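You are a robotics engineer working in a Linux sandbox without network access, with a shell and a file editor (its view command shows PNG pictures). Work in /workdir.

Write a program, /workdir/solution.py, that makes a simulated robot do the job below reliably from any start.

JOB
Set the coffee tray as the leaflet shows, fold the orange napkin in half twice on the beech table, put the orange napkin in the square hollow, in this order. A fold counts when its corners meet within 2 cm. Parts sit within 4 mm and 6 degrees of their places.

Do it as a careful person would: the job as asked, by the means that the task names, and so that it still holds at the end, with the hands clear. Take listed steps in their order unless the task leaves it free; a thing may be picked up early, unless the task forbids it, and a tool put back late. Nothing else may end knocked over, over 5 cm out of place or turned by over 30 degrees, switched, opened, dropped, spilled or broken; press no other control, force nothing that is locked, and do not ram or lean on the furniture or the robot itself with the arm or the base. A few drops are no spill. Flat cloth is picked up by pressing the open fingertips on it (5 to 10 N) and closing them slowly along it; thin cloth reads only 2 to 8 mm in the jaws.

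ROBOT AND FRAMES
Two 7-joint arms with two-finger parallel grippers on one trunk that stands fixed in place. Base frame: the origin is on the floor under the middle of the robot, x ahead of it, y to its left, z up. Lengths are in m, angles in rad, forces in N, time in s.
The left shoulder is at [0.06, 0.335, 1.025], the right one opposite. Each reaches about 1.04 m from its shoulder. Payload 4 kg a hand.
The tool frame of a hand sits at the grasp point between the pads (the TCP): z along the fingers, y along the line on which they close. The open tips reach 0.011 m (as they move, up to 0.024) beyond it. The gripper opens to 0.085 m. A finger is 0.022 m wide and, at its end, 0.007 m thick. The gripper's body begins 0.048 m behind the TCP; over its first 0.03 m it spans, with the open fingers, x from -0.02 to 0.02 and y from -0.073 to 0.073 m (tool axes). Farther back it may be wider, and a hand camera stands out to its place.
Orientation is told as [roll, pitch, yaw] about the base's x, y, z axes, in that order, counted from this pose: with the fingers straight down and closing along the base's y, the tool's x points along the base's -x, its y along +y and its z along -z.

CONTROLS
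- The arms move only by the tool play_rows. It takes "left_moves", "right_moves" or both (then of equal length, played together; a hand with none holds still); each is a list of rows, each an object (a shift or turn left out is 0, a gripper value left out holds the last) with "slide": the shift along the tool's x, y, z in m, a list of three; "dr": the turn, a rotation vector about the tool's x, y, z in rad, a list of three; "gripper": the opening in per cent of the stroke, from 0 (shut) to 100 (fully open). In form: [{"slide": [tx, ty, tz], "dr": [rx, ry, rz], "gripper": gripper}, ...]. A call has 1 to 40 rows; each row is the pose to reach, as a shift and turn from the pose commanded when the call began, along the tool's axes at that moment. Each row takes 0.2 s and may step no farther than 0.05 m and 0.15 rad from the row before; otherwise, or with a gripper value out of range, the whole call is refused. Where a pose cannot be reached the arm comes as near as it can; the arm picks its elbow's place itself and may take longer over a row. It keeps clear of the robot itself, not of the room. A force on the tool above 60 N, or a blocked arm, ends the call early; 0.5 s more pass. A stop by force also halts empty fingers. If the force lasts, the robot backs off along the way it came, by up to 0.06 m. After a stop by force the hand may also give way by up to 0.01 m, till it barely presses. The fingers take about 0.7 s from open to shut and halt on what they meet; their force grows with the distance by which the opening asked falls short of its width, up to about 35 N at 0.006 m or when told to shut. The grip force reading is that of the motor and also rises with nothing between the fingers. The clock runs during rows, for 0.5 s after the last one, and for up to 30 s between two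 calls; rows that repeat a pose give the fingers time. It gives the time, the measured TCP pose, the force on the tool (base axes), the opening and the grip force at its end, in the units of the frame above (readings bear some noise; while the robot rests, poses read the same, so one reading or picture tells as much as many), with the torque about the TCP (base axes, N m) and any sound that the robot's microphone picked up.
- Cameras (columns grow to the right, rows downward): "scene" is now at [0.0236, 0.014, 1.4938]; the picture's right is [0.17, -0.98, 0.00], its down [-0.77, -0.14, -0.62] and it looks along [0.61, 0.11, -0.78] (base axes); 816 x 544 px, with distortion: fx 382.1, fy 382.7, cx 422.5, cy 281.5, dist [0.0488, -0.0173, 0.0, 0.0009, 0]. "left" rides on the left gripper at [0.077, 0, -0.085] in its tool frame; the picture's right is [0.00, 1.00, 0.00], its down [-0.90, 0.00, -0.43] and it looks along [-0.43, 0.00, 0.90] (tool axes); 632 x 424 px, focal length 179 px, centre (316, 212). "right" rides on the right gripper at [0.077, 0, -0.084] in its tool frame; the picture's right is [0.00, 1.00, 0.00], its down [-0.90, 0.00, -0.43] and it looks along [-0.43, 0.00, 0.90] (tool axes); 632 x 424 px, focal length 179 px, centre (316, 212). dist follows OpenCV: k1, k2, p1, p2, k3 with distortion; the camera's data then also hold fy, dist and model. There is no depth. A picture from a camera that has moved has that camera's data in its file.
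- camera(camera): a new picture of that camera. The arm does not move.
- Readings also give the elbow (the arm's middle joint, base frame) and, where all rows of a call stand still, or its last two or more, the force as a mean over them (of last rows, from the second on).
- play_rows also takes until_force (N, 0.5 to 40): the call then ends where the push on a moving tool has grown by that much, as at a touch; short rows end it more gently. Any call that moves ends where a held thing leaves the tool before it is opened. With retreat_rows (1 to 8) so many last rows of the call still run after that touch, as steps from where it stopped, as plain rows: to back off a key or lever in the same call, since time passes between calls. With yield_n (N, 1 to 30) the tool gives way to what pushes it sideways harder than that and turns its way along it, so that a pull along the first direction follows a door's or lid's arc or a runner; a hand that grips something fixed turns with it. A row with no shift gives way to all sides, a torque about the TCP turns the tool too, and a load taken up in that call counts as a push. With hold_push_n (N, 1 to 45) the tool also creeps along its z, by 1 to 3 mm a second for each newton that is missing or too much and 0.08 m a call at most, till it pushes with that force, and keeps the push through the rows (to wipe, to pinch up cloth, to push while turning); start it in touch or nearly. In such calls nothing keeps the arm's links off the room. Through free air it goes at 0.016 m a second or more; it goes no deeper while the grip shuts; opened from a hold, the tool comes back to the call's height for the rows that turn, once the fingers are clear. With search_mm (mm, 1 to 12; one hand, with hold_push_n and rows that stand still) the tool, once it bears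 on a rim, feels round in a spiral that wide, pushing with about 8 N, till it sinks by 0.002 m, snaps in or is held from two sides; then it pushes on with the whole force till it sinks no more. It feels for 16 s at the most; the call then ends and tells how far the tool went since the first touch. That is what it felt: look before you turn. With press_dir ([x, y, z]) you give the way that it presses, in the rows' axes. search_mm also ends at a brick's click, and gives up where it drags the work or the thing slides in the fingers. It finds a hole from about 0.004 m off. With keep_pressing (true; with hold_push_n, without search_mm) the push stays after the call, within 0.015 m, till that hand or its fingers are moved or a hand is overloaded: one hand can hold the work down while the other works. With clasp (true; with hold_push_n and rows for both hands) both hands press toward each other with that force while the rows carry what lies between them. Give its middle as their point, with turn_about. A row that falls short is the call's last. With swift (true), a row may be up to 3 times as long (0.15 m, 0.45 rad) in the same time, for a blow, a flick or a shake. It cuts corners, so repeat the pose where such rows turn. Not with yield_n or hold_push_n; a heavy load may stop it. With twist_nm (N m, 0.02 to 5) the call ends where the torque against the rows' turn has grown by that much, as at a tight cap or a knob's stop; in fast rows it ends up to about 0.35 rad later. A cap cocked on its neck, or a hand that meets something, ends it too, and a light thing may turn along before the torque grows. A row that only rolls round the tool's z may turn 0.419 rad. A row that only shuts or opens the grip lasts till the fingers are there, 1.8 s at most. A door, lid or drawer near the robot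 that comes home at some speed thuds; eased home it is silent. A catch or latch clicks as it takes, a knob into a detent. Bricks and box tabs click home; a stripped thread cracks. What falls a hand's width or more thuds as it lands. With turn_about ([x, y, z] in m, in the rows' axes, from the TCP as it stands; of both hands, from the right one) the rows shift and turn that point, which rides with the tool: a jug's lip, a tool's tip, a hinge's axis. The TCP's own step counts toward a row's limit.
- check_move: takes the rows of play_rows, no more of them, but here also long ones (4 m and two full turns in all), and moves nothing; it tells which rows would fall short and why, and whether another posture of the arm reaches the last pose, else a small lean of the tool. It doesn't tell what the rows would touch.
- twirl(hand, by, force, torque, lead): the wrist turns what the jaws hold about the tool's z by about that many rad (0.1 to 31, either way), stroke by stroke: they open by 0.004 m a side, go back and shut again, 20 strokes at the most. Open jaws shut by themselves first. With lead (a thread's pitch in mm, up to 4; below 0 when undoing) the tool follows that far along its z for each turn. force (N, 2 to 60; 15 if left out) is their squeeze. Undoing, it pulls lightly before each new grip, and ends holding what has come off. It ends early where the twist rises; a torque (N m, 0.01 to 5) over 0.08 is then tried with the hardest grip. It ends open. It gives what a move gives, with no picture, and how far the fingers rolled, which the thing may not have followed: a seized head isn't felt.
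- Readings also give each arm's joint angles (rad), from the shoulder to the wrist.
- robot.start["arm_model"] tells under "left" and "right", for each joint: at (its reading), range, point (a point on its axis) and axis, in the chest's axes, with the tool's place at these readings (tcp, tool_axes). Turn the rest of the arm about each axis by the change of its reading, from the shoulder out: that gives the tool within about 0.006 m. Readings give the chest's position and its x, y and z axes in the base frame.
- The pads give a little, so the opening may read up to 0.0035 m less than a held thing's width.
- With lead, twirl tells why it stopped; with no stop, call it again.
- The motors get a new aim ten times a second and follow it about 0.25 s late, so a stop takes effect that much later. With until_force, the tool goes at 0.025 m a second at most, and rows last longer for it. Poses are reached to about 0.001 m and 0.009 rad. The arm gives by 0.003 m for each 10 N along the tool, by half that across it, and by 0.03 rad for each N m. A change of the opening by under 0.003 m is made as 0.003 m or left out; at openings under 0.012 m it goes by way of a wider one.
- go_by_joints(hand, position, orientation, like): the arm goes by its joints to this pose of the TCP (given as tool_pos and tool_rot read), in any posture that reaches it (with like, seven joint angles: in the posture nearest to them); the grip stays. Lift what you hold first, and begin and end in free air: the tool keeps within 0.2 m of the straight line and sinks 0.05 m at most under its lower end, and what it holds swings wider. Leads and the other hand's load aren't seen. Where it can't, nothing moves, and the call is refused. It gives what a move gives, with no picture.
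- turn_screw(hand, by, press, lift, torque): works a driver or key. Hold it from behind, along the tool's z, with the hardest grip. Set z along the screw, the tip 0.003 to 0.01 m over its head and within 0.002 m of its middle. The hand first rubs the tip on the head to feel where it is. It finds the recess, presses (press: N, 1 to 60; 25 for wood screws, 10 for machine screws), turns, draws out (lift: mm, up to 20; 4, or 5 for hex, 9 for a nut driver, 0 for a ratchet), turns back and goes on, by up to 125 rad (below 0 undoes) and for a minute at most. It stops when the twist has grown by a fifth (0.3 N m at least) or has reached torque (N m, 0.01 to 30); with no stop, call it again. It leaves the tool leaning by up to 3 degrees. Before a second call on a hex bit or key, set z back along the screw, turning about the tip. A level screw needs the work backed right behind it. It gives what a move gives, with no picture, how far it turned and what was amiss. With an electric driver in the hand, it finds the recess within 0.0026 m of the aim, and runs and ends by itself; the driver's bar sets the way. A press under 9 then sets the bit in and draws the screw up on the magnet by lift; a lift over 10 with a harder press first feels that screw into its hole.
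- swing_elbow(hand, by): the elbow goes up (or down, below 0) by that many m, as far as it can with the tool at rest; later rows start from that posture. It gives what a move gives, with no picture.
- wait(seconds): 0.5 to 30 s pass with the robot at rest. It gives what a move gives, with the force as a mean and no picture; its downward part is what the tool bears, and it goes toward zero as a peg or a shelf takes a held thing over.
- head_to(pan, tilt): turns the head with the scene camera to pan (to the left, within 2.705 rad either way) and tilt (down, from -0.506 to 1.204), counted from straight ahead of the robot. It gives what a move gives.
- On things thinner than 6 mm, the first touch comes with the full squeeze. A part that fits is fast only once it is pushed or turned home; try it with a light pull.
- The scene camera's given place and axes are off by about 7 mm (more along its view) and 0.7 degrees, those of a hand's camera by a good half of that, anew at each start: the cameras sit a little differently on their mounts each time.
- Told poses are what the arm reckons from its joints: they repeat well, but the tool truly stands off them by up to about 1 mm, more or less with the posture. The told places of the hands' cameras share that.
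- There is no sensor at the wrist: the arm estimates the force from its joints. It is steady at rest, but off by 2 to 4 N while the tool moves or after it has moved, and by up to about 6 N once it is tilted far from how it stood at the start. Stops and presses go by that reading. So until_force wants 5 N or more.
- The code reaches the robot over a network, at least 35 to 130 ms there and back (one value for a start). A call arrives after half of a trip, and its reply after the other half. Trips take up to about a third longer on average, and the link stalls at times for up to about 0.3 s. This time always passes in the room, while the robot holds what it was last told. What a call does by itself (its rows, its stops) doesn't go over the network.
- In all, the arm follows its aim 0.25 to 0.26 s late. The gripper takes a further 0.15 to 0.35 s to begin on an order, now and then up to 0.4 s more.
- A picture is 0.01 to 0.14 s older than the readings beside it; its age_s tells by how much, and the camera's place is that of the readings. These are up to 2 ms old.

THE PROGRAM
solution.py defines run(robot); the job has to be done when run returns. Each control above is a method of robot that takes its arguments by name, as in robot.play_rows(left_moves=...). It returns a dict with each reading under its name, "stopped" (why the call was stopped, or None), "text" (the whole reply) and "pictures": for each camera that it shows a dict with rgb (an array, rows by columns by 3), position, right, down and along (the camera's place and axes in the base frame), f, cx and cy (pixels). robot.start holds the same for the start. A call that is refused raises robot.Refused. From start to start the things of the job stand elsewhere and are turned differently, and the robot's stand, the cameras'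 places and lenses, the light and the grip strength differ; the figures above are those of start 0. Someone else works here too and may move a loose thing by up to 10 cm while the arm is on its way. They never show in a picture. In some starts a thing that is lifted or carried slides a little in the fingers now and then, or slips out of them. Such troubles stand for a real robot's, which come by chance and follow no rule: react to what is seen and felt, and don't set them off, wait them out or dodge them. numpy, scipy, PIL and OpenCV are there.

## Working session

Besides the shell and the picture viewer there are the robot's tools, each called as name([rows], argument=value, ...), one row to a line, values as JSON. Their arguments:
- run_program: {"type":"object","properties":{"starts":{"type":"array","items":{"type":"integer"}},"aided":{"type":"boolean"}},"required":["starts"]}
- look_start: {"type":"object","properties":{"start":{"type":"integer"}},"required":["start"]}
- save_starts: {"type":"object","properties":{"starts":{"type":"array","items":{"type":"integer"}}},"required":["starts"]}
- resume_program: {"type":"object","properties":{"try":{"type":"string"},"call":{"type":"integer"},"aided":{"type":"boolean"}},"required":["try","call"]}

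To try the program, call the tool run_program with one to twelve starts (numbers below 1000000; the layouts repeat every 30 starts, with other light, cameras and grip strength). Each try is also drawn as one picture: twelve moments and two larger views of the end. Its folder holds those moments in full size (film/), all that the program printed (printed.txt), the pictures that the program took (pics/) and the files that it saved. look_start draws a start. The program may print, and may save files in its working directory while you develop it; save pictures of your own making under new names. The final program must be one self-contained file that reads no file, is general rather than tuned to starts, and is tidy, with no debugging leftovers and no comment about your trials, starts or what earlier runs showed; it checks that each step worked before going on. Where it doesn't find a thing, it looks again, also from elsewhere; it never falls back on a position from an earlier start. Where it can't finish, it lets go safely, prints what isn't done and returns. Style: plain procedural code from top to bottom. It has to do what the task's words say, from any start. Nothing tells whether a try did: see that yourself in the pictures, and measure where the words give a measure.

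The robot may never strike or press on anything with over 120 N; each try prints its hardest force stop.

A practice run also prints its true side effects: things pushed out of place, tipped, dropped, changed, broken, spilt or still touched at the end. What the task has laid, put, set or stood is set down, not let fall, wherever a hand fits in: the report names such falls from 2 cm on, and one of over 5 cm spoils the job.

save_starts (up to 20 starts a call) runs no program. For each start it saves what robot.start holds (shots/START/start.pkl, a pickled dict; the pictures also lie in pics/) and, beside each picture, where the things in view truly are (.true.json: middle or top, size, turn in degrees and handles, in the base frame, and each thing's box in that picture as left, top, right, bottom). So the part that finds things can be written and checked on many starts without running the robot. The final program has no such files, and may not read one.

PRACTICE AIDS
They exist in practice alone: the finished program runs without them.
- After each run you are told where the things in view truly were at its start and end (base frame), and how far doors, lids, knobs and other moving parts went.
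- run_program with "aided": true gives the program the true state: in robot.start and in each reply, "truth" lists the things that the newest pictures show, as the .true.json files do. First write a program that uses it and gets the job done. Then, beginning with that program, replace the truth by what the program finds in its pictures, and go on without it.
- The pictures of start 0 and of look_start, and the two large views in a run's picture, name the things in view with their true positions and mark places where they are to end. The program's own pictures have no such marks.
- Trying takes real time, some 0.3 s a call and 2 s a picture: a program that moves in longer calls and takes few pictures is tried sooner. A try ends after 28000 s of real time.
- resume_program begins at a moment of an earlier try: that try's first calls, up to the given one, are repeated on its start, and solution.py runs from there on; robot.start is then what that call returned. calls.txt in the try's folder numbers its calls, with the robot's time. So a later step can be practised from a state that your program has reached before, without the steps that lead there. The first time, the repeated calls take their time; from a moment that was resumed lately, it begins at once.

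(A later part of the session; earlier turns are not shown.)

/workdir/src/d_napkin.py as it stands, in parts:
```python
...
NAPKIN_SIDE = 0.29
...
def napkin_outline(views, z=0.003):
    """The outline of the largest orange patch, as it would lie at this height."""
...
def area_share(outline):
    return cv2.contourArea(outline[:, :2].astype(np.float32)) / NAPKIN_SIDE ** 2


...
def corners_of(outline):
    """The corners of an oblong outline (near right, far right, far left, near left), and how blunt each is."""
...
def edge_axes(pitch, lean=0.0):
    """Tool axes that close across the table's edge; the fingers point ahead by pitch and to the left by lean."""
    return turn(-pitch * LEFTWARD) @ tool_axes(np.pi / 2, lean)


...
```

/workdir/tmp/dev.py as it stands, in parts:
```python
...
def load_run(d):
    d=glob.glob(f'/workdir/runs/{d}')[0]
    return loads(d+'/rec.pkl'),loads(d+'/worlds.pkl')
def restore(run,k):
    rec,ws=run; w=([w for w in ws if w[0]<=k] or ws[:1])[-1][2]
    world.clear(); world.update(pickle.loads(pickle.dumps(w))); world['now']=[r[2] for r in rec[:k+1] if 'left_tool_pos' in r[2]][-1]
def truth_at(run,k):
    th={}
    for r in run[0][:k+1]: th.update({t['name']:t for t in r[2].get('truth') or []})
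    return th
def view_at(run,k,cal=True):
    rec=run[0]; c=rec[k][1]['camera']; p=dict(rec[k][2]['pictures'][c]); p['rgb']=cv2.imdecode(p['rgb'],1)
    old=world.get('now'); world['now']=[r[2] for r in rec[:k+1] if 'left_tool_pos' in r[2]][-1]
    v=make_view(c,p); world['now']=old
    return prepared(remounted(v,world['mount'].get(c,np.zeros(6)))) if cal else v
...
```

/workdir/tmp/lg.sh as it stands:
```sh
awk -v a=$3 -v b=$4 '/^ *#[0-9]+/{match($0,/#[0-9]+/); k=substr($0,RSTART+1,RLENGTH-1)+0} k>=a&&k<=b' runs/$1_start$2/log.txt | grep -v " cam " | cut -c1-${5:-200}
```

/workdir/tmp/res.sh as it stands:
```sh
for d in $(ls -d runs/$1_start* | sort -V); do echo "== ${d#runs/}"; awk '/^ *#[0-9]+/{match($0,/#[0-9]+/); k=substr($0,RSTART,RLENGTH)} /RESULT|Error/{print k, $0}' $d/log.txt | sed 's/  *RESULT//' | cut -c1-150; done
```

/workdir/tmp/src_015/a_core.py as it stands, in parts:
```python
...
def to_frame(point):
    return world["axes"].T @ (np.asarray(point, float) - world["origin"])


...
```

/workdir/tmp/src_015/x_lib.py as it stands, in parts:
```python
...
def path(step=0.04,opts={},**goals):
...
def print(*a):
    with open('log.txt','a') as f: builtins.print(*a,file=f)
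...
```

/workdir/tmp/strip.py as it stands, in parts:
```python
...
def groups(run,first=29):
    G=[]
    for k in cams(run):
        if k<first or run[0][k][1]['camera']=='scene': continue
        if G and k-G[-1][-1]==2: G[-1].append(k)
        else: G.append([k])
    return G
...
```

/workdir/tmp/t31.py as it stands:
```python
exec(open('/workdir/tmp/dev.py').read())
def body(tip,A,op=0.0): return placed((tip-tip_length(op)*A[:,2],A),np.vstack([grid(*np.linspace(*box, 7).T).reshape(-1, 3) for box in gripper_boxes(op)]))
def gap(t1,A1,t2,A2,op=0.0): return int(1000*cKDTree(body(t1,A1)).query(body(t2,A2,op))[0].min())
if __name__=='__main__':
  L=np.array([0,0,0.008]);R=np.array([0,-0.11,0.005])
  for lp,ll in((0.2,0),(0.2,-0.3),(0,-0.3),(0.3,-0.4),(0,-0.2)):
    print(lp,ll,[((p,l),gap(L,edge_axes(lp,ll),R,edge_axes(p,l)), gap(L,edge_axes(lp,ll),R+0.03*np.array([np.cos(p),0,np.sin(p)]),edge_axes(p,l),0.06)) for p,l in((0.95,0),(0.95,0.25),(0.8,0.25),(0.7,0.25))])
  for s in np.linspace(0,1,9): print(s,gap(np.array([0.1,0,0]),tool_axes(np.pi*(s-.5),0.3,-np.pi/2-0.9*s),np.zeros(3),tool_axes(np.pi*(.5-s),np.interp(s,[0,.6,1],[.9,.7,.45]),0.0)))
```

```bash
cd /workdir; sh tmp/res.sh 017; cat tmp/strip.py tmp/strip2.py tmp/raw.py tmp/dev.py tmp/fake.py
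```

```text
== 017_start2
#124 spread 122T
#136 fold1 [54, 125, 1] [-1, 9, 0] [-10, 7, 0] [20, -293, 0] max 302 top 18 (0.003, 0.022, 0.0, 0.036)
#150 fold2 [204, 85, 3] [-123, -81, -2] [-20, 39, 1] [-113, -136, -2] max 176 top 33 True -0.015 0.5 0.0
#153 regrasp 0.002 0.0016
#166 put [200, -96, 4] [-153, -183, 16] [-28, -107, 10] [-116, -73, 4] max 239 top 42 True 0.04
== 017_start4
#154 spread 1222T
#166 fold1 [49, 147, 1] [6, -4, 2] [-4, -3, 4] [8, -295, 0] max 298 top 10 (0.02, 0.02, 0.8, 0.036)
#180 fold2 [116, 37, 1] [-12, -17, 0] [-55, -42, 0] [-7, -12, 0] max 82 top 29 True 0.0 0.0 0.0
#183 regrasp 0.002 0.0029
#190 put [113, -197, 24] [-14, -27, -13] [-51, -41, -14] [-2, 0, -1] max 68 top 41 True 0.055
#339 spread 22222T
#351 fold1 [78, 147, 1] [16, 10, 6] [-4, 13, 8] [-21, -289, 0] max 301 top 21 (0.003, 0.022, 0.0, 0.036)
#365 fold2 [133, 41, 17] [-28, -15, -6] [23, -11, 0] [-10, -14, -16] max 43 top 51 True 0.0 0.5 0.55
#381 put [103, -204, 19] [-26, -57, -2] [7, -49, 6] [-1, 24, -16] max 85 top 43 True 0.0
#435 spread failed 2
== 017_start5
#389 spread failed 122222222222222
#414 spread failed 2
== 017_start10
#102 spread 12T
#114 fold1 [59, 160, 3] [-5, -9, 10] [1, -6, 1] [-12, -294, 0] max 300 top 14 (0.02, 0.02, 0.8, 0.036)
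#128 fold2 [109, 39, 7] [-16, -27, 3] [-42, -22, 6] [15, -5, -6] max 47 top 25 True -0.015 0.5 0.0
#131 regrasp 0.002 0.0015
#144 put [67, -205, 24] [-10, -59, -7] [-34, -32, 2] [23, 9, -8] max 75 top 38 True 0.04
#230 spread 22T
#242 fold1 [53, 154, 4] [-1, -6, -1] [-9, -5, -2] [7, -293, 0] max 298 top 12 (0.003, 0.022, 0.0, 0.036)
#256 fold2 [61, 11, 7] [3, -2, 1] [-19, -10, 8] [9, -9, -6] max 22 top 25 True -0.015 0.0 0.0
#259 regrasp 0.0024 0.002
#266 put [73, -217, 16] [1, -6, -1] [-20, -9, 5] [9, -3, -7] max 22 top 41 True 0.055
#359 spread 22T
#371 fold1 [75, 148, 3] [-4, 12, -1] [-3, 8, 0] [-18, -290, -2] max 302 top 14 (0.012, 0.024, 0.0, 0.04)
#385 fold2 [167, 90, 1] [-109, -72, 0] [-21, 53, -1] [-61, -121, 1] max 135 top 27 True 0.0 0.0 0.55
#397 put [186, -204, 20] [-127, -52, -11] [-94, -86, -3] [-5, 39, -8] max 152 top 37 True 0.0
#419 spread failed 
== 017_start12
#146 spread 1222T
#158 fold1 [56, 156, 2] [-6, 3, 7] [3, 9, 1] [-2, -297, -1] max 300 top 13 (0.012, 0.024, 0.0, 0.04)
#172 fold2 [180, 86, 1] [-91, -46, 0] [0, -17, 0] [-63, -44, 0] max 101 top 28 True 0.0 0.0 0.0
#175 regrasp 0.0016 0.002
#182 put [204, -158, 6] [-98, -40, 15] [-10, -14, 16] [-52, -38, -5] max 106 top 37 True 0.055
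== 017_start13
#112 spread 12T
#124 fold1 [60, 168, 3] [-5, -7, -2] [-110, -84, 0] [101, -216, -2] max 300 top 12 (0.02, 0.02, 0.8, 0.036)
#138 fold2 [159, 108, 1] [-82, -76, 3] [-134, -60, 6] [40, -24, 1] max 146 top 35 True 0.0 0.5 0.0
#141 regrasp 0.002 0.002
#148 put [166, -128, 1] [-83, -80, 16] [-136, -63, 14] [40, -20, 0] max 150 top 41 True 0.055
#261 spread 222T
#273 fold1 [57, 164, 7] [-4, -5, -4] [-6, -2, 2] [-3, -296, -6] max 298 top 12 (0.003, 0.022, 0.0, 0.036)
#287 fold2 [82, 26, 10] [0, -5, -2] [-13, -5, -4] [5, -1, -5] max 14 top 20 True -0.015 0.5 0.55
#307 put [95, -217, 28] [0, -15, -12] [-12, -1, -5] [4, 4, -6] max 20 top 33 True 0.0
#374 spread failed 12
== 017_start14
#217 spread 1222222T
#229 fold1 [66, 151, 1] [-6, -15, 10] [3, -15, 0] [3, -291, 0] max 306 top 18 (0.003, 0.022, 0.0, 0.036)
#243 fold2 [190, 104, 1] [-61, -92, 13] [-155, 37, 4] [-14, -155, 0] max 206 top 51 True -0.015 0.5 0.0
#246 regrasp 0.0017 0.0003
#259 put [243, -218, 23] [-91, -52, -3] [-188, 2, 4] [5, 26, -9] max 188 top 52 True 0.055
#375 spread 222T
#387 fold1 [37, 133, 1] [26, 17, 5] [-10, 24, 8] [22, -291, 6] max 308 top 15 (0.012, 0.024, 0.0, 0.04)
#401 fold2 [84, 16, 3] [-20, -10, 1] [-17, -43, 0] [-1, -2, -2] max 48 top 34 True -0.015 0.0 0.55
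#413 put [98, -225, 15] [-22, -15, -5] [-19, -37, 0] [-2, 2, -6] max 41 top 38 True 0.0
== 017_start15
#100 spread 12T
#112 fold1 [60, 136, 1] [-6, 9, 0] [-9, 6, 0] [13, -291, 0] max 300 top 17 (0.012, 0.024, 0.0, 0.04)
#126 fold2 [188, 109, 2] [-135, -106, -1] [-131, -1, 0] [17, -102, -1] max 171 top 35 True -0.015 0.0 0.55
#138 put [222, -201, 20] [-148, -48, -10] [-97, 2, 3] [-27, 40, -19] max 155 top 34 True 0.0
== 017_start16
#127 spread 122T
#139 fold1 [59, 167, 3] [-5, -8, 0] [-4, -2, 1] [-6, -296, -2] max 298 top 14 (0.02, 0.02, 0.8, 0.036)
#153 fold2 [114, 58, 7] [-20, -20, -5] [-27, -17, 0] [4, -4, -6] max 31 top 33 True 0.0 0.0 0.55
#169 put [92, -191, 27] [-11, -51, -16] [-25, -26, -5] [7, 5, -12] max 58 top 38 True 0.0
#276 spread 122T
#288 fold1 [63, 169, 1] [0, -1, 1] [-2, 8, 11] [-10, -298, 0] max 298 top 27 (0.003, 0.022, 0.0, 0.036)
#302 fold2 [165, 97, 1] [-69, -96, 0] [-104, 3, 0] [28, -74, 0] max 118 top 33 True 0.0 0.5 0.0
#305 regrasp 0.0019 0.0016
#318 put [174, -140, 1] [-67, -114, 9] [-105, -21, 8] [37, -59, 0] max 133 top 41 True 0.04
#403 spread failed 122
== 017_start17
#124 spread 122T
#136 fold1 [56, 153, 1] [5, 5, 9] [-3, 14, 0] [-4, -297, 0] max 302 top 15 (0.003, 0.022, 0.0, 0.036)
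#150 fold2 [121, 40, 1] [-32, -19, 0] [1, 6, 6] [-11, -37, 0] max 38 top 33 True 0.0 0.5 0.55
#162 put [100, -192, 17] [-21, -38, -8] [-13, -37, -4] [7, 6, -1] max 52 top 41 True 0.0
#379 spread failed 22222T222
== 017_start22
#101 spread 12T
#113 fold1 [50, 159, 1] [2, -7, 3] [-3, -6, 0] [7, -295, 0] max 301 top 10 (0.02, 0.02, 0.8, 0.036)
#127 fold2 [74, 25, 1] [3, -5, 3] [-1, -11, 0] [3, 0, 0] max 11 top 22 True -0.015 0.5 0.0
#130 regrasp 0.0029 0.0024
#137 put [77, -207, 15] [4, -7, 3] [-10, -6, -6] [4, 1, 0] max 13 top 41 True 0.055
#346 spread 2222222T
#358 fold1 [58, 162, 1] [0, -13, 5] [1, -3, 4] [-8, -289, 0] max 292 top 16 (0.003, 0.022, 0.0, 0.036)
#372 fold2 [85, 25, 4] [6, -9, 4] [-10, -18, -3] [7, 0, 0] max 20 top 19 True -0.015 0.0 0.55
#384 put [66, -225, 13] [5, -19, 3] [-5, -6, -10] [13, 12, 6] max 32 top 34 True 0.0
#407 spread failed 
== 017_start26
#127 spread 122T
#143 fold1 [81, 145, 13] [-13, -19, -6] [11, -17, 0] [-5, -291, -12] max 308 top 27 (0.003, 0.022, 0.0, 0.036)
#157 fold2 [73, 116, 1] [-14, -142, 6] [-121, 93, 6] [106, -197, 0] max 223 top 39 True -0.015 0.5 0.55
#169 put [78, -119, 1] [6, -153, 11] [-131, -18, 12] [119, -85, 2] max 153 top 46 True 0.0
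#323 spread 22222T
#335 fold1 [59, 140, 1] [-3, -3, 6] [9, 9, 14] [-6, -296, 0] max 296 top 15 (0.012, 0.024, 0.0, 0.04)
#349 fold2 [183, 94, 1] [-104, -84, 9] [-91, -20, 0] [27, -81, 0] max 133 top 33 True -0.015 0.0 0.0
#352 regrasp 0.0019 0.0019
#365 put [155, -131, 1] [-69, -129, 8] [-84, -79, 8] [38, -41, 0] max 146 top 43 True 0.04
#405 spread failed 1
exec(open('/workdir/tmp/dev.py').read())
def top(V,res,z=0.003,x0=-0.04,x1=0.42,y0=-0.23,y1=0.27):
    P=grid(np.arange(x1,x0,-res),np.arange(y1,y0,-res),[z])[:,:,0]; im=0;W=1e-6
    for v in V:
        px=project(v,P); w=(unit(v['position']-P)[...,2]**12*sample(v['free'],px))[...,None]; im=im+w*sample(v['rgb'],px); W=W+w
    return np.clip(im/W,0,255).astype(np.uint8)[...,::-1].copy(),lambda p:(int(round((y1-p[1])/res)),int(round((x1-p[0])/res)))
def groups(run,first=29):
    G=[]
    for k in cams(run):
        if k<first or run[0][k][1]['camera']=='scene': continue
        if G and k-G[-1][-1]==2: G[-1].append(k)
        else: G.append([k])
    return G
def tile(run,g,nxt,res,tag,line=True,**kw):
    restore(run,max(g[-1],40)); V=[view_at(run,k) for k in g]; im,px=top(V,res,**kw)
    if line:
        for p in napkin_outline(V)[::3]: cv2.circle(im,px(p),0,(0,255,0))
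    t=truth_at(run,g[-1]).get('orange napkin')
    for i,c in enumerate(t['own_corners'] if t else []): cv2.circle(im,px(to_frame(c)),3,[(255,0,0),(255,255,255)][i%2],1)
    for k in range(g[-1],nxt):
        n,kw,o=run[0][k]
        if 'hold_push_n' in kw:
            for h in HANDS:
                if h+'_moves' in kw:
                    world['now']=o; p,A=pose(h); p=p+0.024*A[:,2]
                    cv2.line(im,px(p-0.02*A[:,1]),px(p+0.02*A[:,1]),(0,0,0),1); cv2.putText(im,'%.1f'%(run[0][min(k+1,len(run[0])-1)][2].get(h+'_width',0)*1000),px(p+[0.02,-0.015,0]),0,0.35,(255,255,0))
    cv2.putText(im,f'{tag}#{g[0]}',(2,10),0,0.38,(0,0,0)); return im
if __name__=='__main__':
    n=int(sys.argv[2]); res=0.5*n/1700; T=[]
    for s in sys.argv[3:]:
        s,*sel=s.split(':'); run=load_run(f'{sys.argv[1]}_start{s}'); G=groups(run)
        for i,g in enumerate(G):
            if sel and not int(sel[0])<=g[0]<=int(sel[-1]): continue
            T.append(tile(run,g,G[i+1][0] if i+1<len(G) else len(run[0]),res,s,n>6))
    sheet(T,n,'/workdir/tmp/a.jpg')
exec(open('/workdir/tmp/strip.py').read().split("if __name__")[0])
n=int(sys.argv[2]); res=0.42*n/1700; T=[]
for s in sys.argv[3:]:
    s,*sel=s.split(':'); run=load_run(f'{sys.argv[1]}_start{s}'); G=groups(run)
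    for i,g in enumerate(G):
        nxt=G[i+1][0] if i+1<len(G) else len(run[0])
        if sel and not int(sel[0])<=g[0]<=int(sel[-1]): continue
        if any('hold_push_n' in run[0][k][1] for k in range(g[-1],nxt)): T.append(tile(run,g,nxt,res,s,False,x0=-0.01,x1=0.39,y0=-0.19,y1=0.23))
sheet(T,n,'/workdir/tmp/a.jpg')
exec(open('/workdir/tmp/dev.py').read())
T=[]
for s in sys.argv[3:]:
    s,*ks=s.split(':'); run=load_run(f'{sys.argv[1]}_start{s}')
    for k in ks:
        k=min(cams(run),key=lambda j:abs(j-int(k))); r=run[0][k]; im=cv2.resize(cv2.imdecode(r[2]['pictures'][r[1]['camera']]['rgb'],1)[...,::-1],(632,424)); cv2.putText(im,f"{s}#{k} {r[1]['camera']}",(3,14),0,0.5,(255,255,255)); T.append(im)
sheet(T,int(sys.argv[2]),'/workdir/tmp/a.jpg')
import glob,pickle,time,sys
for f in sorted(glob.glob('/workdir/src/[a-w]_*.py')): exec(compile(open(f).read(),f,'exec'))
np.set_printoptions(suppress=True,linewidth=200,precision=4)
def load9(s):
    p=pickle.load(open(f'/workdir/runs/009_start{s}/pics.pkl','rb')); world.update(axes=np.eye(3),origin=np.array([0,0,0.74])); V={}; th={}
    for n,q in p.items():
        world['now']=q['state']; V[n]=make_view(n[:-1],q); th.update({t['name']:t for t in q['truth']})
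    for h in HANDS:
        v0=V[h+'0']; A=v0['axes'].T@v0['tool'][1]; b=v0['axes'].T@(v0['tool'][0]-v0['position'])
        for n,v in V.items():
            if n.startswith(h): v['tool']=v['position']+v['axes']@b,v['axes']@A
    return V,th
import json
def load_shot(s):
    st=pickle.load(open(f'/workdir/shots/{s}/start.pkl','rb')); world.update(axes=np.eye(3),origin=np.array([0,0,0.74]),now=st); th={}
    for f in glob.glob(f'/workdir/shots/{s}/pics/*.true.json'): th.update({t['name']:t for t in json.load(open(f))['things']})
    return {c:make_view(c,p) for c,p in st['pictures'].items()},th
NAMES={'holder':'copper cup holder','cup':'porcelain cup','dome':'copper dome','tumbler':'teal tumbler','dish':'brass sweet dish','sweet':'pink sweet','lid':'brass dish lid','tray':'walnut coffee tray','blue tray':'blue cup tray'}
def draw(view,pts,centre,half=45,zoom=4):
    c=project(view,centre); M=np.array([[zoom,0,-zoom*(c[0]-half)],[0,zoom,-zoom*(c[1]-half)]],float)
    im=cv2.warpAffine(view['rgb'][...,::-1].copy(),M,(int(2*half*zoom),)*2,flags=cv2.INTER_CUBIC)
    for p in project(view,pts): cv2.circle(im,tuple(np.clip(M@[*p,1],-9999,9999).round().astype(int).tolist()),0,(0,255,0),-1)
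    return im
def sheet(tiles,n,f='/workdir/tmp/a.png'):
    tiles=list(tiles)
    while len(tiles)%n: tiles.append(tiles[0]*0)
    cv2.imwrite(f,np.vstack([np.hstack(tiles[i:i+n]) for i in range(0,len(tiles),n)]))
def yaw(R): return round(np.degrees(np.arctan2(R[1,0],R[0,0])),1)
def loads(f):
    out=[]
    with open(f,'rb') as fh:
        while True:
            try: out.append(pickle.load(fh))
            except EOFError: return out
def load_run(d):
    d=glob.glob(f'/workdir/runs/{d}')[0]
    return loads(d+'/rec.pkl'),loads(d+'/worlds.pkl')
def restore(run,k):
    rec,ws=run; w=([w for w in ws if w[0]<=k] or ws[:1])[-1][2]
    world.clear(); world.update(pickle.loads(pickle.dumps(w))); world['now']=[r[2] for r in rec[:k+1] if 'left_tool_pos' in r[2]][-1]
def truth_at(run,k):
    th={}
    for r in run[0][:k+1]: th.update({t['name']:t for t in r[2].get('truth') or []})
    return th
def view_at(run,k,cal=True):
    rec=run[0]; c=rec[k][1]['camera']; p=dict(rec[k][2]['pictures'][c]); p['rgb']=cv2.imdecode(p['rgb'],1)
    old=world.get('now'); world['now']=[r[2] for r in rec[:k+1] if 'left_tool_pos' in r[2]][-1]
    v=make_view(c,p); world['now']=old
    return prepared(remounted(v,world['mount'].get(c,np.zeros(6)))) if cal else v
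def cams(run): return [k for k,r in enumerate(run[0]) if r[0]=='camera']
# dry run of the cloth code on a stand-in robot that replays pictures of an earlier try
exec(open('/workdir/tmp/strip.py').read().split("if __name__")[0])
run=load_run(sys.argv[1]); G=groups(run)
V=dict(turn=(0.02,0.02,0.8,0.036),off=0,lean=.5,flat=0.0,z=.008,op3=.04)
def log(*a): print(*a)
class Fake:
    def play_rows(s,**kw):
        now=dict(world['now'])
        for h in HANDS:
            if h+'_moves' not in kw: continue
            rows=kw[h+'_moves']; assert 1<=len(rows)<=40; last=(np.zeros(3),np.eye(3))
            for r in rows:
                cur=np.array(r.get('slide',[0,0,0.])),turn(r.get('dr',[0,0,0.])); assert np.linalg.norm(cur[0]-last[0])<=0.05 and Rotation.from_matrix(last[1].T@cur[1]).magnitude()<=0.15; last=cur
                if 'gripper' in r: assert 0<=r['gripper']<=100; now[h+'_width']=max(0.0025,r['gripper']*STROKE/100)
            A=Rotation.from_euler('xyz',now[h+'_tool_rot']).as_matrix()@np.diag([-1.,1,-1])
            now[h+'_tool_pos']=np.array(now[h+'_tool_pos'])+A@last[0]; now[h+'_tool_rot']=Rotation.from_matrix(A@last[1]@np.diag([-1.,1,-1])).as_euler('xyz')
        now['stopped']=None; world['now']=now
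        if VERB: print('   ',*[f"{h[0]} {(fingertips(h)*1e3).round().astype(int)} h{heading_of(pose(h)[1][:,0]):.1f} z{pose(h)[1][:2,2].round(2)} {'' if reaches(h,*pose(h)) else 'FAR'}" for h in HANDS if h+'_moves' in kw])
        return now
def at(k):
    g=min(G,key=lambda g:abs(g[0]-k)); restore(run,max(g[-1],40)); W=[view_at(run,j) for j in g]; world['now']=run[0][g[-1]-1][2]; world['robot']=Fake(); world['heap']=np.zeros((0,3))
    globals()['look']=lambda h:W[0]
    return napkin_outline(W)
VERB=0
exec(sys.argv[2])
```

View /workdir/start0/pics/000_scene.png

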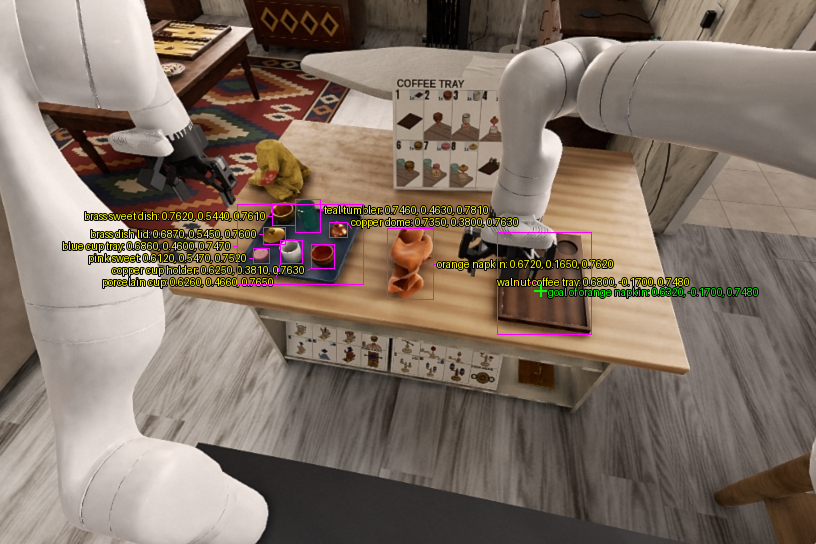

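```bash
cd /workdir; python3 tmp/strip2.py 017 8 5 17:165:400 14:0:230 && echo ok
```

```text
ok
```

View /workdir/tmp/a.jpg

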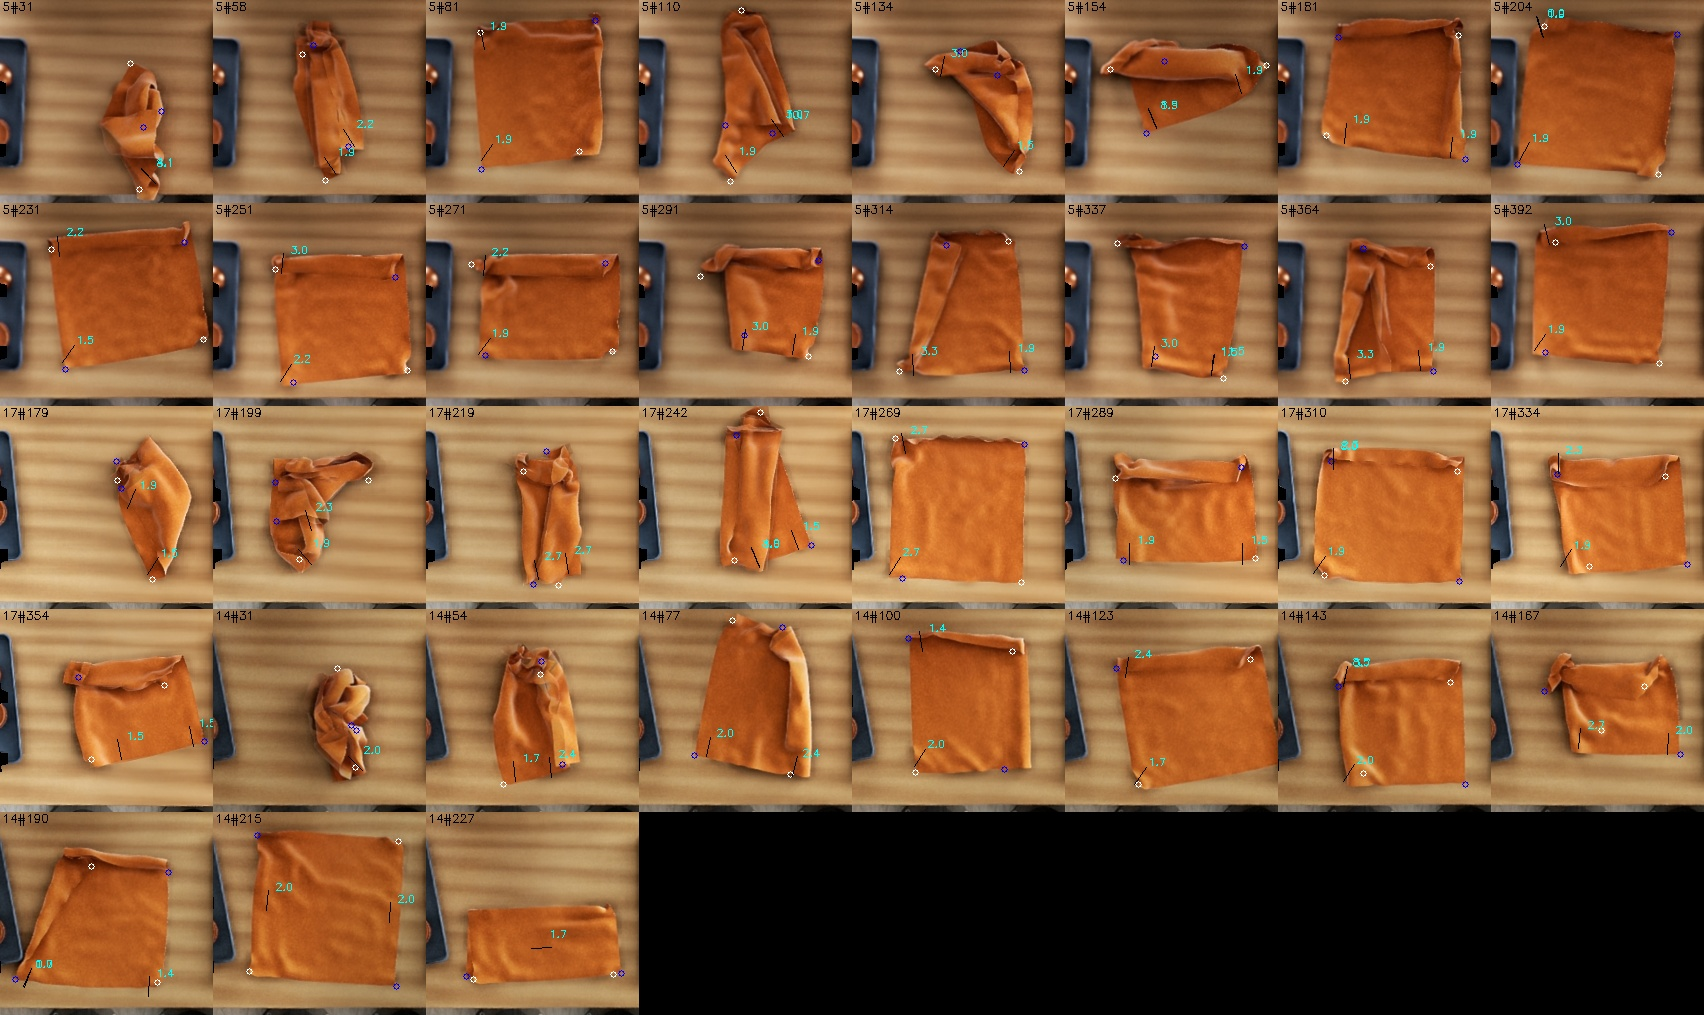

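```bash
cd /workdir; cat > tmp/t32.py <<'E'
exec(open('/workdir/tmp/strip.py').read().split("if __name__")[0])
import os
OUT=[]
for d in sorted(glob.glob(f'/workdir/runs/{sys.argv[1]}_start*')):
    run=load_run(os.path.basename(d)); G=[g for g in groups(run) if len(g)==2]
    for g in G:
        restore(run,max(g[-1],40)); o=napkin_outline([view_at(run,k) for k in g])
        nxt=[w[1] for w in run[1] if w[0]>g[-1] and w[1]!='near_corners'][:1]
        t=np.array([to_frame(c) for c in truth_at(run,g[-1])['orange napkin']['own_corners']])
        OUT.append((d.split('start')[1],g[0],o,t,nxt))
pickle.dump(OUT,open(f'/workdir/tmp/outl_{sys.argv[1]}.pkl','wb'))
E
time python3 tmp/t32.py 017
cat > tmp/t33.py <<'E'
exec(open('/workdir/tmp/dev.py').read())
for s,k,o,t,nxt in pickle.load(open(f'/workdir/tmp/outl_{sys.argv[1]}.pkl','rb')):
    if area_share(o)<0.56: continue
    c,b=corners_of(o); e=cKDTree(t[:,:2]).query(c[:,:2])[0]; box = np.prod(cv2.minAreaRect(o[:, :2].astype(np.float32))[1]) / NAPKIN_SIDE ** 2
    I=lambda a:(1000*a).round().astype(int).tolist()
    print(f'{s}#{k}','a%.2f/%.2f'%(area_share(o),area_share(o)/box),'near,r,far,l',I(np.linalg.norm(c-np.roll(c,1,0),axis=1)),'b',I(b),'err',I(e),nxt[0][:9] if nxt else '')
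E
python3 tmp/t33.py 017
```

```text
10#74 a0.92/0.92 near,r,far,l [290, 264, 283, 286] b [3, 4, 12, 1] err [0, 22, 14, 5] turn_over
10#100 a0.82/0.92 near,r,far,l [292, 223, 296, 247] b [3, 16, 7, 8] err [1, 57, 44, 3] fold_once
10#204 a0.84/0.93 near,r,far,l [291, 235, 281, 249] b [3, 2, 10, 6] err [5, 47, 31, 2] turn_over
10#228 a1.00/0.96 near,r,far,l [296, 291, 287, 288] b [1, 8, 1, 3] err [3, 7, 6, 3] fold_once
10#312 a0.78/0.88 near,r,far,l [246, 296, 213, 295] b [3, 7, 6, 8] err [2, 10, 72, 33] lift_by_e
10#332 a0.63/0.94 near,r,far,l [290, 194, 289, 173] b [3, 4, 9, 3] err [2, 50, 42, 2] turn_over
10#357 a0.88/0.96 near,r,far,l [289, 254, 290, 255] b [2, 6, 3, 2] err [1, 34, 26, 3] fold_once
12#123 a0.79/0.92 near,r,far,l [293, 237, 292, 230] b [2, 12, 13, 5] err [2, 28, 34, 3] turn_over
12#144 a0.90/0.94 near,r,far,l [296, 266, 294, 257] b [9, 2, 3, 0] err [6, 16, 25, 7] fold_once
13#84 a0.67/0.69 near,r,far,l [285, 251, 149, 309] b [3, 13, 25, 4] err [3, 36, 154, 2] turn_over
13#110 a0.78/0.92 near,r,far,l [296, 205, 293, 232] b [3, 16, 3, 3] err [2, 54, 50, 3] fold_once
13#211 a0.58/0.69 near,r,far,l [231, 265, 259, 145] b [10, 9, 9, 28] err [12, 10, 24, 82] lift_by_e
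13#234 a0.99/0.96 near,r,far,l [294, 287, 290, 290] b [6, 3, 2, 4] err [4, 2, 7, 1] turn_over
13#259 a0.91/0.94 near,r,far,l [295, 272, 295, 258] b [3, 7, 4, 1] err [2, 20, 16, 1] fold_once
14#77 a0.61/0.78 near,r,far,l [223, 295, 145, 278] b [2, 15, 16, 5] err [29, 28, 18, 1] lift_by_e
14#100 a0.72/0.93 near,r,far,l [219, 256, 232, 275] b [4, 10, 5, 5] err [42, 36, 9, 2] lift_by_e
14#123 a0.86/0.93 near,r,far,l [291, 236, 292, 260] b [4, 5, 5, 12] err [5, 33, 19, 12] lift_by_e
14#143 a0.68/0.92 near,r,far,l [237, 242, 251, 236] b [2, 6, 13, 6] err [3, 49, 38, 45] lift_by_e
14#190 a0.77/0.82 near,r,far,l [289, 255, 221, 278] b [12, 8, 12, 2] err [16, 23, 74, 0] turn_over
14#215 a0.98/0.95 near,r,far,l [291, 293, 291, 280] b [4, 9, 5, 9] err [2, 12, 9, 3] fold_once
14#309 a0.67/0.86 near,r,far,l [233, 254, 199, 283] b [7, 4, 21, 6] err [6, 24, 106, 33] lift_by_e
14#352 a0.74/0.82 near,r,far,l [285, 250, 189, 275] b [4, 11, 18, 4] err [2, 55, 110, 3] turn_over
14#373 a0.87/0.95 near,r,far,l [284, 264, 291, 248] b [7, 8, 17, 5] err [4, 14, 34, 5] fold_once
15#77 a0.79/0.87 near,r,far,l [291, 234, 263, 259] b [5, 8, 6, 5] err [5, 31, 23, 2] turn_over
15#98 a0.84/0.94 near,r,far,l [294, 251, 289, 248] b [7, 6, 5, 3] err [4, 33, 48, 2] fold_once
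16#77 a0.74/0.85 near,r,far,l [244, 245, 255, 286] b [2, 4, 15, 3] err [4, 20, 40, 43] lift_by_e
16#100 a0.76/0.81 near,r,far,l [290, 269, 269, 216] b [3, 9, 11, 4] err [3, 10, 44, 2] turn_over
16#125 a0.84/0.95 near,r,far,l [291, 244, 286, 254] b [2, 13, 5, 7] err [4, 40, 31, 7] fold_once
16#233 a0.58/0.67 near,r,far,l [288, 135, 317, 231] b [6, 11, 9, 8] err [7, 128, 23, 2] lift_by_e
16#253 a0.85/0.94 near,r,far,l [286, 263, 287, 252] b [6, 6, 6, 3] err [5, 4, 25, 7] turn_over
16#274 a0.87/0.94 near,r,far,l [287, 258, 289, 266] b [2, 2, 9, 3] err [3, 14, 24, 3] fold_once
16#381 a0.64/0.89 near,r,far,l [189, 282, 199, 271] b [20, 8, 12, 6] err [19, 3, 79, 95] lift_by_e
17#97 a0.87/0.85 near,r,far,l [298, 244, 281, 242] b [3, 26, 6, 5] err [1, 95, 39, 2] turn_over
17#122 a0.87/0.95 near,r,far,l [293, 257, 296, 248] b [5, 5, 3, 3] err [3, 14, 24, 2] fold_once
17#269 a0.86/0.94 near,r,far,l [264, 284, 263, 281] b [4, 8, 7, 2] err [3, 11, 9, 27] lift_by_e
17#289 a0.64/0.88 near,r,far,l [279, 206, 275, 210] b [4, 11, 4, 6] err [5, 30, 47, 14] turn_over
17#310 a0.86/0.93 near,r,far,l [289, 247, 278, 256] b [3, 2, 6, 16] err [2, 32, 29, 21] lift_by_e
17#334 a0.64/0.86 near,r,far,l [241, 217, 263, 234] b [4, 7, 5, 8] err [2, 51, 41, 48] lift_by_e
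17#377 a0.80/0.85 near,r,far,l [280, 255, 209, 270] b [6, 14, 23, 4] err [6, 47, 78, 2] 
2#78 a0.67/0.78 near,r,far,l [290, 247, 274, 154] b [6, 6, 15, 13] err [5, 7, 65, 16] lift_by_e
2#101 a0.89/0.94 near,r,far,l [294, 269, 290, 245] b [5, 1, 6, 6] err [4, 18, 34, 0] turn_over
2#122 a0.90/0.94 near,r,far,l [294, 268, 289, 263] b [1, 16, 10, 4] err [2, 12, 40, 2] fold_once
22#74 a0.84/0.94 near,r,far,l [289, 250, 300, 241] b [4, 5, 9, 5] err [2, 25, 45, 4] turn_over
22#99 a0.88/0.95 near,r,far,l [294, 256, 290, 248] b [3, 13, 5, 7] err [2, 43, 30, 5] fold_once
22#187 a0.70/0.81 near,r,far,l [251, 229, 235, 289] b [5, 8, 8, 10] err [3, 60, 35, 26] lift_by_e
22#210 a0.71/0.96 near,r,far,l [243, 246, 251, 248] b [5, 4, 7, 6] err [4, 26, 40, 43] lift_by_e
22#233 a0.59/0.80 near,r,far,l [208, 268, 229, 216] b [8, 9, 10, 7] err [9, 7, 44, 88] lift_by_e
22#256 a0.71/0.88 near,r,far,l [225, 283, 200, 269] b [5, 6, 15, 8] err [3, 13, 84, 7] lift_by_e
22#276 a0.58/0.76 near,r,far,l [275, 236, 266, 153] b [4, 10, 8, 11] err [3, 43, 61, 12] lift_by_e
22#299 a0.99/0.96 near,r,far,l [291, 295, 286, 290] b [13, 2, 5, 6] err [12, 9, 4, 3] lift_by_e
22#323 a0.75/0.93 near,r,far,l [284, 237, 276, 219] b [12, 9, 6, 9] err [14, 44, 33, 8] turn_over
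22#344 a0.99/0.97 near,r,far,l [287, 291, 288, 290] b [6, 9, 2, 11] err [4, 10, 3, 8] fold_once
26#81 a0.61/0.85 near,r,far,l [203, 277, 198, 259] b [6, 11, 8, 4] err [53, 73, 17, 29] lift_by_e
26#104 a0.88/0.87 near,r,far,l [278, 282, 268, 276] b [1, 4, 8, 7] err [1, 3, 11, 10] turn_over
26#125 a1.00/0.95 near,r,far,l [296, 288, 283, 291] b [4, 8, 9, 5] err [2, 18, 18, 7] fold_once
26#209 a0.65/0.86 near,r,far,l [207, 285, 177, 290] b [5, 2, 7, 7] err [4, 7, 101, 83] lift_by_e
26#260 a0.85/0.90 near,r,far,l [296, 234, 295, 255] b [3, 14, 6, 14] err [2, 45, 26, 21] lift_by_e
26#280 a0.71/0.86 near,r,far,l [238, 253, 272, 243] b [4, 3, 21, 9] err [5, 42, 52, 58] lift_by_e
26#300 a0.67/0.82 near,r,far,l [294, 184, 290, 229] b [6, 9, 11, 11] err [4, 41, 48, 13] turn_over
26#321 a0.85/0.96 near,r,far,l [292, 248, 295, 247] b [7, 2, 4, 5] err [9, 14, 45, 5] fold_once
4#103 a0.65/0.91 near,r,far,l [178, 291, 201, 300] b [3, 5, 7, 6] err [1, 11, 67, 108] lift_by_e
4#127 a0.66/0.80 near,r,far,l [289, 236, 269, 201] b [4, 13, 5, 7] err [1, 36, 14, 1] turn_over
4#152 a0.87/0.94 near,r,far,l [289, 260, 285, 259] b [12, 12, 14, 6] err [3, 33, 37, 3] fold_once
4#316 a0.74/0.78 near,r,far,l [275, 295, 180, 259] b [8, 16, 5, 9] err [2, 106, 24, 8] turn_over
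4#337 a0.98/0.95 near,r,far,l [289, 293, 281, 290] b [7, 4, 5, 11] err [1, 8, 3, 5] fold_once
4#433 a0.72/0.89 near,r,far,l [240, 287, 198, 283] b [4, 14, 7, 6] err [34, 84, 8, 3] 
5#81 a0.80/0.89 near,r,far,l [232, 285, 254, 278] b [12, 6, 7, 3] err [40, 20, 17, 3] lift_by_e
5#181 a0.80/0.84 near,r,far,l [274, 281, 247, 242] b [8, 3, 9, 17] err [2, 35, 27, 23] lift_by_e
5#204 a0.97/0.92 near,r,far,l [282, 293, 287, 293] b [13, 1, 22, 3] err [8, 6, 33, 2] lift_by_e
5#231 a0.85/0.93 near,r,far,l [292, 248, 286, 260] b [15, 4, 9, 11] err [17, 45, 24, 4] lift_by_e
5#251 a0.75/0.91 near,r,far,l [244, 239, 263, 259] b [3, 6, 6, 3] err [11, 49, 29, 25] lift_by_e
5#271 a0.66/0.91 near,r,far,l [278, 200, 294, 200] b [13, 11, 6, 6] err [16, 35, 15, 13] lift_by_e
5#314 a0.64/0.77 near,r,far,l [243, 264, 169, 278] b [2, 4, 8, 4] err [0, 15, 39, 4] lift_by_e
5#337 a0.60/0.73 near,r,far,l [175, 272, 248, 269] b [12, 3, 4, 7] err [9, 12, 19, 39] lift_by_e
5#387 a0.81/0.89 near,r,far,l [249, 280, 266, 251] b [3, 7, 13, 7] err [2, 18, 48, 24] lift_by_e
5#392 a0.81/0.90 near,r,far,l [247, 280, 266, 253] b [4, 8, 14, 5] err [2, 18, 50, 23] lift_by_e
5#412 a0.63/0.87 near,r,far,l [261, 190, 271, 226] b [7, 13, 11, 6] err [8, 35, 37, 21] 
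real	0m18.359s
user	0m16.138s
sys	0m2.344s
```

```bash
cd /workdir; cat > tmp/t34.py <<'E'
exec(open('/workdir/tmp/t31.py').read().split("if __name__")[0])
def g2(t1,A1,t2,A2,op):
    o1,o2=op/abs(A1[2,1]),op/abs(A2[2,1]); a=lambda A:A[:,1]*np.sign(A[2,1])
    return int(1000*cKDTree(body(t1+o1/2*a(A1),A1,o1)).query(body(t2+o2/2*a(A2),A2,o2))[0].min())
for sep in (0.10,0.112):
  for ll in (0,-0.1,-0.2,-0.3):
    print(sep,ll,[(rl,[g2(np.zeros(3),edge_axes(0.75,ll),np.array([0,-sep,0]),edge_axes(0.75,rl),op) for op in (0,0.05)]) for rl in (0.25,0.35,0.5)])
E
python3 tmp/t34.py; sh tmp/lg.sh 024 15 0 200 190 | tail -60
```

```text
0.1 0 [(0.25, [0, 0]), (0.35, [1, 0]), (0.5, [4, 3])]
0.1 -0.1 [(0.25, [0, 0]), (0.35, [2, 2]), (0.5, [17, 12])]
0.1 -0.2 [(0.25, [0, 0]), (0.35, [8, 4]), (0.5, [30, 24])]
0.1 -0.3 [(0.25, [6, 3]), (0.35, [20, 15]), (0.5, [42, 35])]
0.112 0 [(0.25, [0, 0]), (0.35, [0, 1]), (0.5, [15, 11])]
0.112 -0.1 [(0.25, [2, 1]), (0.35, [8, 5]), (0.5, [29, 24])]
0.112 -0.2 [(0.25, [6, 2]), (0.35, [20, 16]), (0.5, [41, 36])]
0.112 -0.3 [(0.25, [17, 13]), (0.35, [31, 26]), (0.5, [53, 47])]
 /workdir/runs/024_start15 13
 #1 t174/33  L25 [160.6, 131.5, 34.3] R(h-1.57 t0.30) F[-2, -1, 3] w2.1 R25 [161.0, -131.1, 34.9] R(h1.58 t0.30) F[2, -3, 0] w1.5 
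    TRUE napkin [[54, -156, 1], [42, -147, 1], [29, 142, 1], [38, 135, 1]] 0.49 top 0.022 {}
 > fold_again (<(528, 3)>) 
  #6 t181/62  L18 [106.9, 131.4, 33.1] R(h-1.57 t0.30) F[-3, 0, 2] w2.1 R18 [97.9, -130.8, 33.9] R(h1.58 t0.30) F[1, -2, 0] w1.5 
     TRUE napkin [[-7, -153, -7], [-16, -144, -17], [-22, 147, -13], [-13, 138, -8]] 0.46 top 0.022 {}
  #7 t183/70  R2 [98.0, -131.0, 34.6] R(h1.58 t0.30) F[0, -2, 1] w39.5 
     TRUE napkin [[-7, -153, -8], [-15, -143, -19], [-22, 147, -12], [-14, 138, -8]] 0.46 top 0.023 {}
  #8 t185/77  R5 [137.8, -132.0, 93.7] R(h1.58 t0.30) F[2, -3, -1] w39.5 
  #9 t190/93  R7 [-30.4, -59.7, 120.3] R(h1.57 t0.90) F[4, -2, 0] w39.5 
  #10 t192/103  R7 [-35.2, 127.5, 3.4] R(h1.57 t0.90) F[4, -4, -1] w63.6 
  #11 t194/110  R7 [2.8, 128.0, 39.0] R(h1.57 t0.89) F[3, -6, 0] w64.0 
     TRUE napkin [[-7, -153, -8], [-16, -143, -19], [-23, 143, 21], [-15, 134, 15]] 0.47 top 0.022 {}
  #12 t197/122  R12 [-20.2, 128.7, 21.3] R(h1.57 t0.90) F[4, -5, 4] w2.1 
     TRUE napkin [[-7, -153, -8], [-16, -143, -19], [-22, 141, 24], [-15, 132, 17]] 0.48 top 0.024 {}
  #13 t204/162  L32 [110.1, -133.6, 40.5] R(h1.59 t0.30) F[-6, -1, 2] w2.1 R32 [-12.1, -141.8, 33.0] R(h-1.57 t0.45) F[3, -5, 2] w2.1 
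     TRUE napkin [[-8, -157, -10], [-17, -148, -24], [-14, -151, 36], [-9, -148, 27]] 0.23 top 0.036 {}
  #14 t206/173  R2 [-13.7, -141.6, 30.8] R(h-1.57 t0.44) F[3, -4, -1] w19.9 
     TRUE napkin [[-7, -159, -7], [-14, -149, -22], [-19, -157, 22], [-14, -150, 20]] 0.23 top 0.031 {}
  #15 t207/179  R4 [-54.7, -141.3, 85.6] R(h-1.57 t0.44) F[3, -2, 0] w19.9 
     TRUE napkin [[-7, -159, -7], [-15, -150, -21], [-10, -180, -7], [-17, -168, 0]] 0.24 top 0.031 {}
  #16 t209/184  L2 [111.8, -132.7, 41.1] R(h1.59 t0.30) F[-3, 0, 4] w39.5 
     TRUE napkin [[-7, -159, -8], [-13, -150, -23], [-10, -181, -7], [-24, -163, -3]] 0.25 top 0.026 {}
  #17 t211/189  L6 [152.3, -132.0, 101.0] R(h1.59 t0.29) F[-1, 0, 3] w39.5 
 < fold_again  True  
 #18 t217/196  L27 [89.8, -80.2, 203.8] R(h1.57 t0.01) F[-2, 0, 0] w39.5 R27 [89.2, -250.3, 206.8] R(h1.57 t0.40) F[0, -2, 0] w40.1 
 RESULT fold2 [-25, -162, -3] [14, -19, -4] [-6, 9, -15] [18, 3, -5] max 34 top 26 w39.5/40.1 True
 > put_napkin (<(372, 3)>) 
  #21 t221/204  L8 [-23.7, -33.4, 4.0] R(h1.58 t0.75) F[0, 2, 0] w73.5 
  #22 t223/210  L7 [12.5, -33.4, 39.5] R(h1.57 t0.75) F[0, 4, 1] w73.5 
     TRUE napkin [[-8, -158, -7], [-17, -144, -21], [-12, -180, -7], [-25, -160, -4]] 0.24 top 0.030 {}
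  #23 t226/225  L12 [-17.5, -33.1, 24.0] R(h1.57 t0.76) F[2, 0, 8] w4.7 
     TRUE napkin [[-5, -157, -11], [-9, -144, -26], [-14, -180, -7], [-31, -151, -12]] 0.24 top 0.030 {}
  #24 t228/240  L6 [-4.6, -26.2, 34.5] R(h1.54 t0.31) F[-1, 0, 1] w4.0 
     TRUE napkin [[-16, -154, -9], [-24, -135, -20], [-28, -170, -7], [-40, -134, 2]] 0.22 top 0.044 {}
  #25 t231/257  R10 [-37.0, -141.6, 4.7] R(h1.75 t0.92) F[4, -5, 1] w64.0 
  #26 t233/268  R7 [0.0, -141.3, 38.3] R(h1.75 t0.92) F[4, -4, 0] w64.0 
     TRUE napkin [[-17, -152, 17], [-19, -134, 15], [-28, -174, 8], [-37, -144, 31]] 0.23 top 0.045 {}
  #27 t237/286  R12 [-22.1, -141.8, 19.6] R(h1.74 t0.92) F[4, -3, 5] w4.4 
     TRUE napkin [[-19, -152, 15], [-19, -134, 16], [-30, -177, 16], [-40, -146, 36]] 0.23 top 0.041 {}
  #28 t244/348  L34 [96.8, -244.9, 47.2] R(h1.52 t0.34) F[-2, 0, 1] w4.0 R34 [86.2, -361.3, 38.3] R(h1.74 t0.73) F[3, -3, 0] w3.6 
     TRUE napkin [[90, -371, 33], [89, -353, 34], [81, -398, 36], [73, -366, 57]] 0.22 top 0.057 {}
  #29 t246/358  L2 [96.7, -244.4, 47.1] R(h1.52 t0.34) F[0, 1, 1] w19.6 R2 [86.1, -361.2, 38.1] R(h1.74 t0.73) F[3, -3, 1] w20.3 
     TRUE napkin [[85, -371, 30], [83, -353, 29], [73, -395, 33], [74, -362, 56]] 0.24 top 0.056 {}
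  #30 t247/366  L4 [73.8, -226.4, 103.0] R(h1.52 t0.34) F[0, 0, 0] w19.6 R4 [33.5, -375.8, 82.6] R(h1.74 t0.73) F[4, -4, 0] w20.3 
     TRUE napkin [[78, -374, 9], [66, -359, 9], [68, -398, 9], [55, -370, 23]] 0.27 top 0.035 {}
 < put_napkin  True  
 RESULT put [55, -370, 23] [13, -28, -14] [-12, 15, 0] [23, -4, -14] max 39 top 35 w19.6/20.3 True
 #31 t251/371  L16 [13.1, 357.2, 260.9] R(h0.00 t0.19) F[0, 1, 2] w19.6 
 #32 t252/372  R2 [34.1, -377.1, 145.8] R(h1.74 t0.73) F[3, -5, -1] w20.3 
 #33 t256/376  R16 [99.0, -318.2, 165.0] R(h0.28 t0.10) F[1, -4, -2] w85.1 
```

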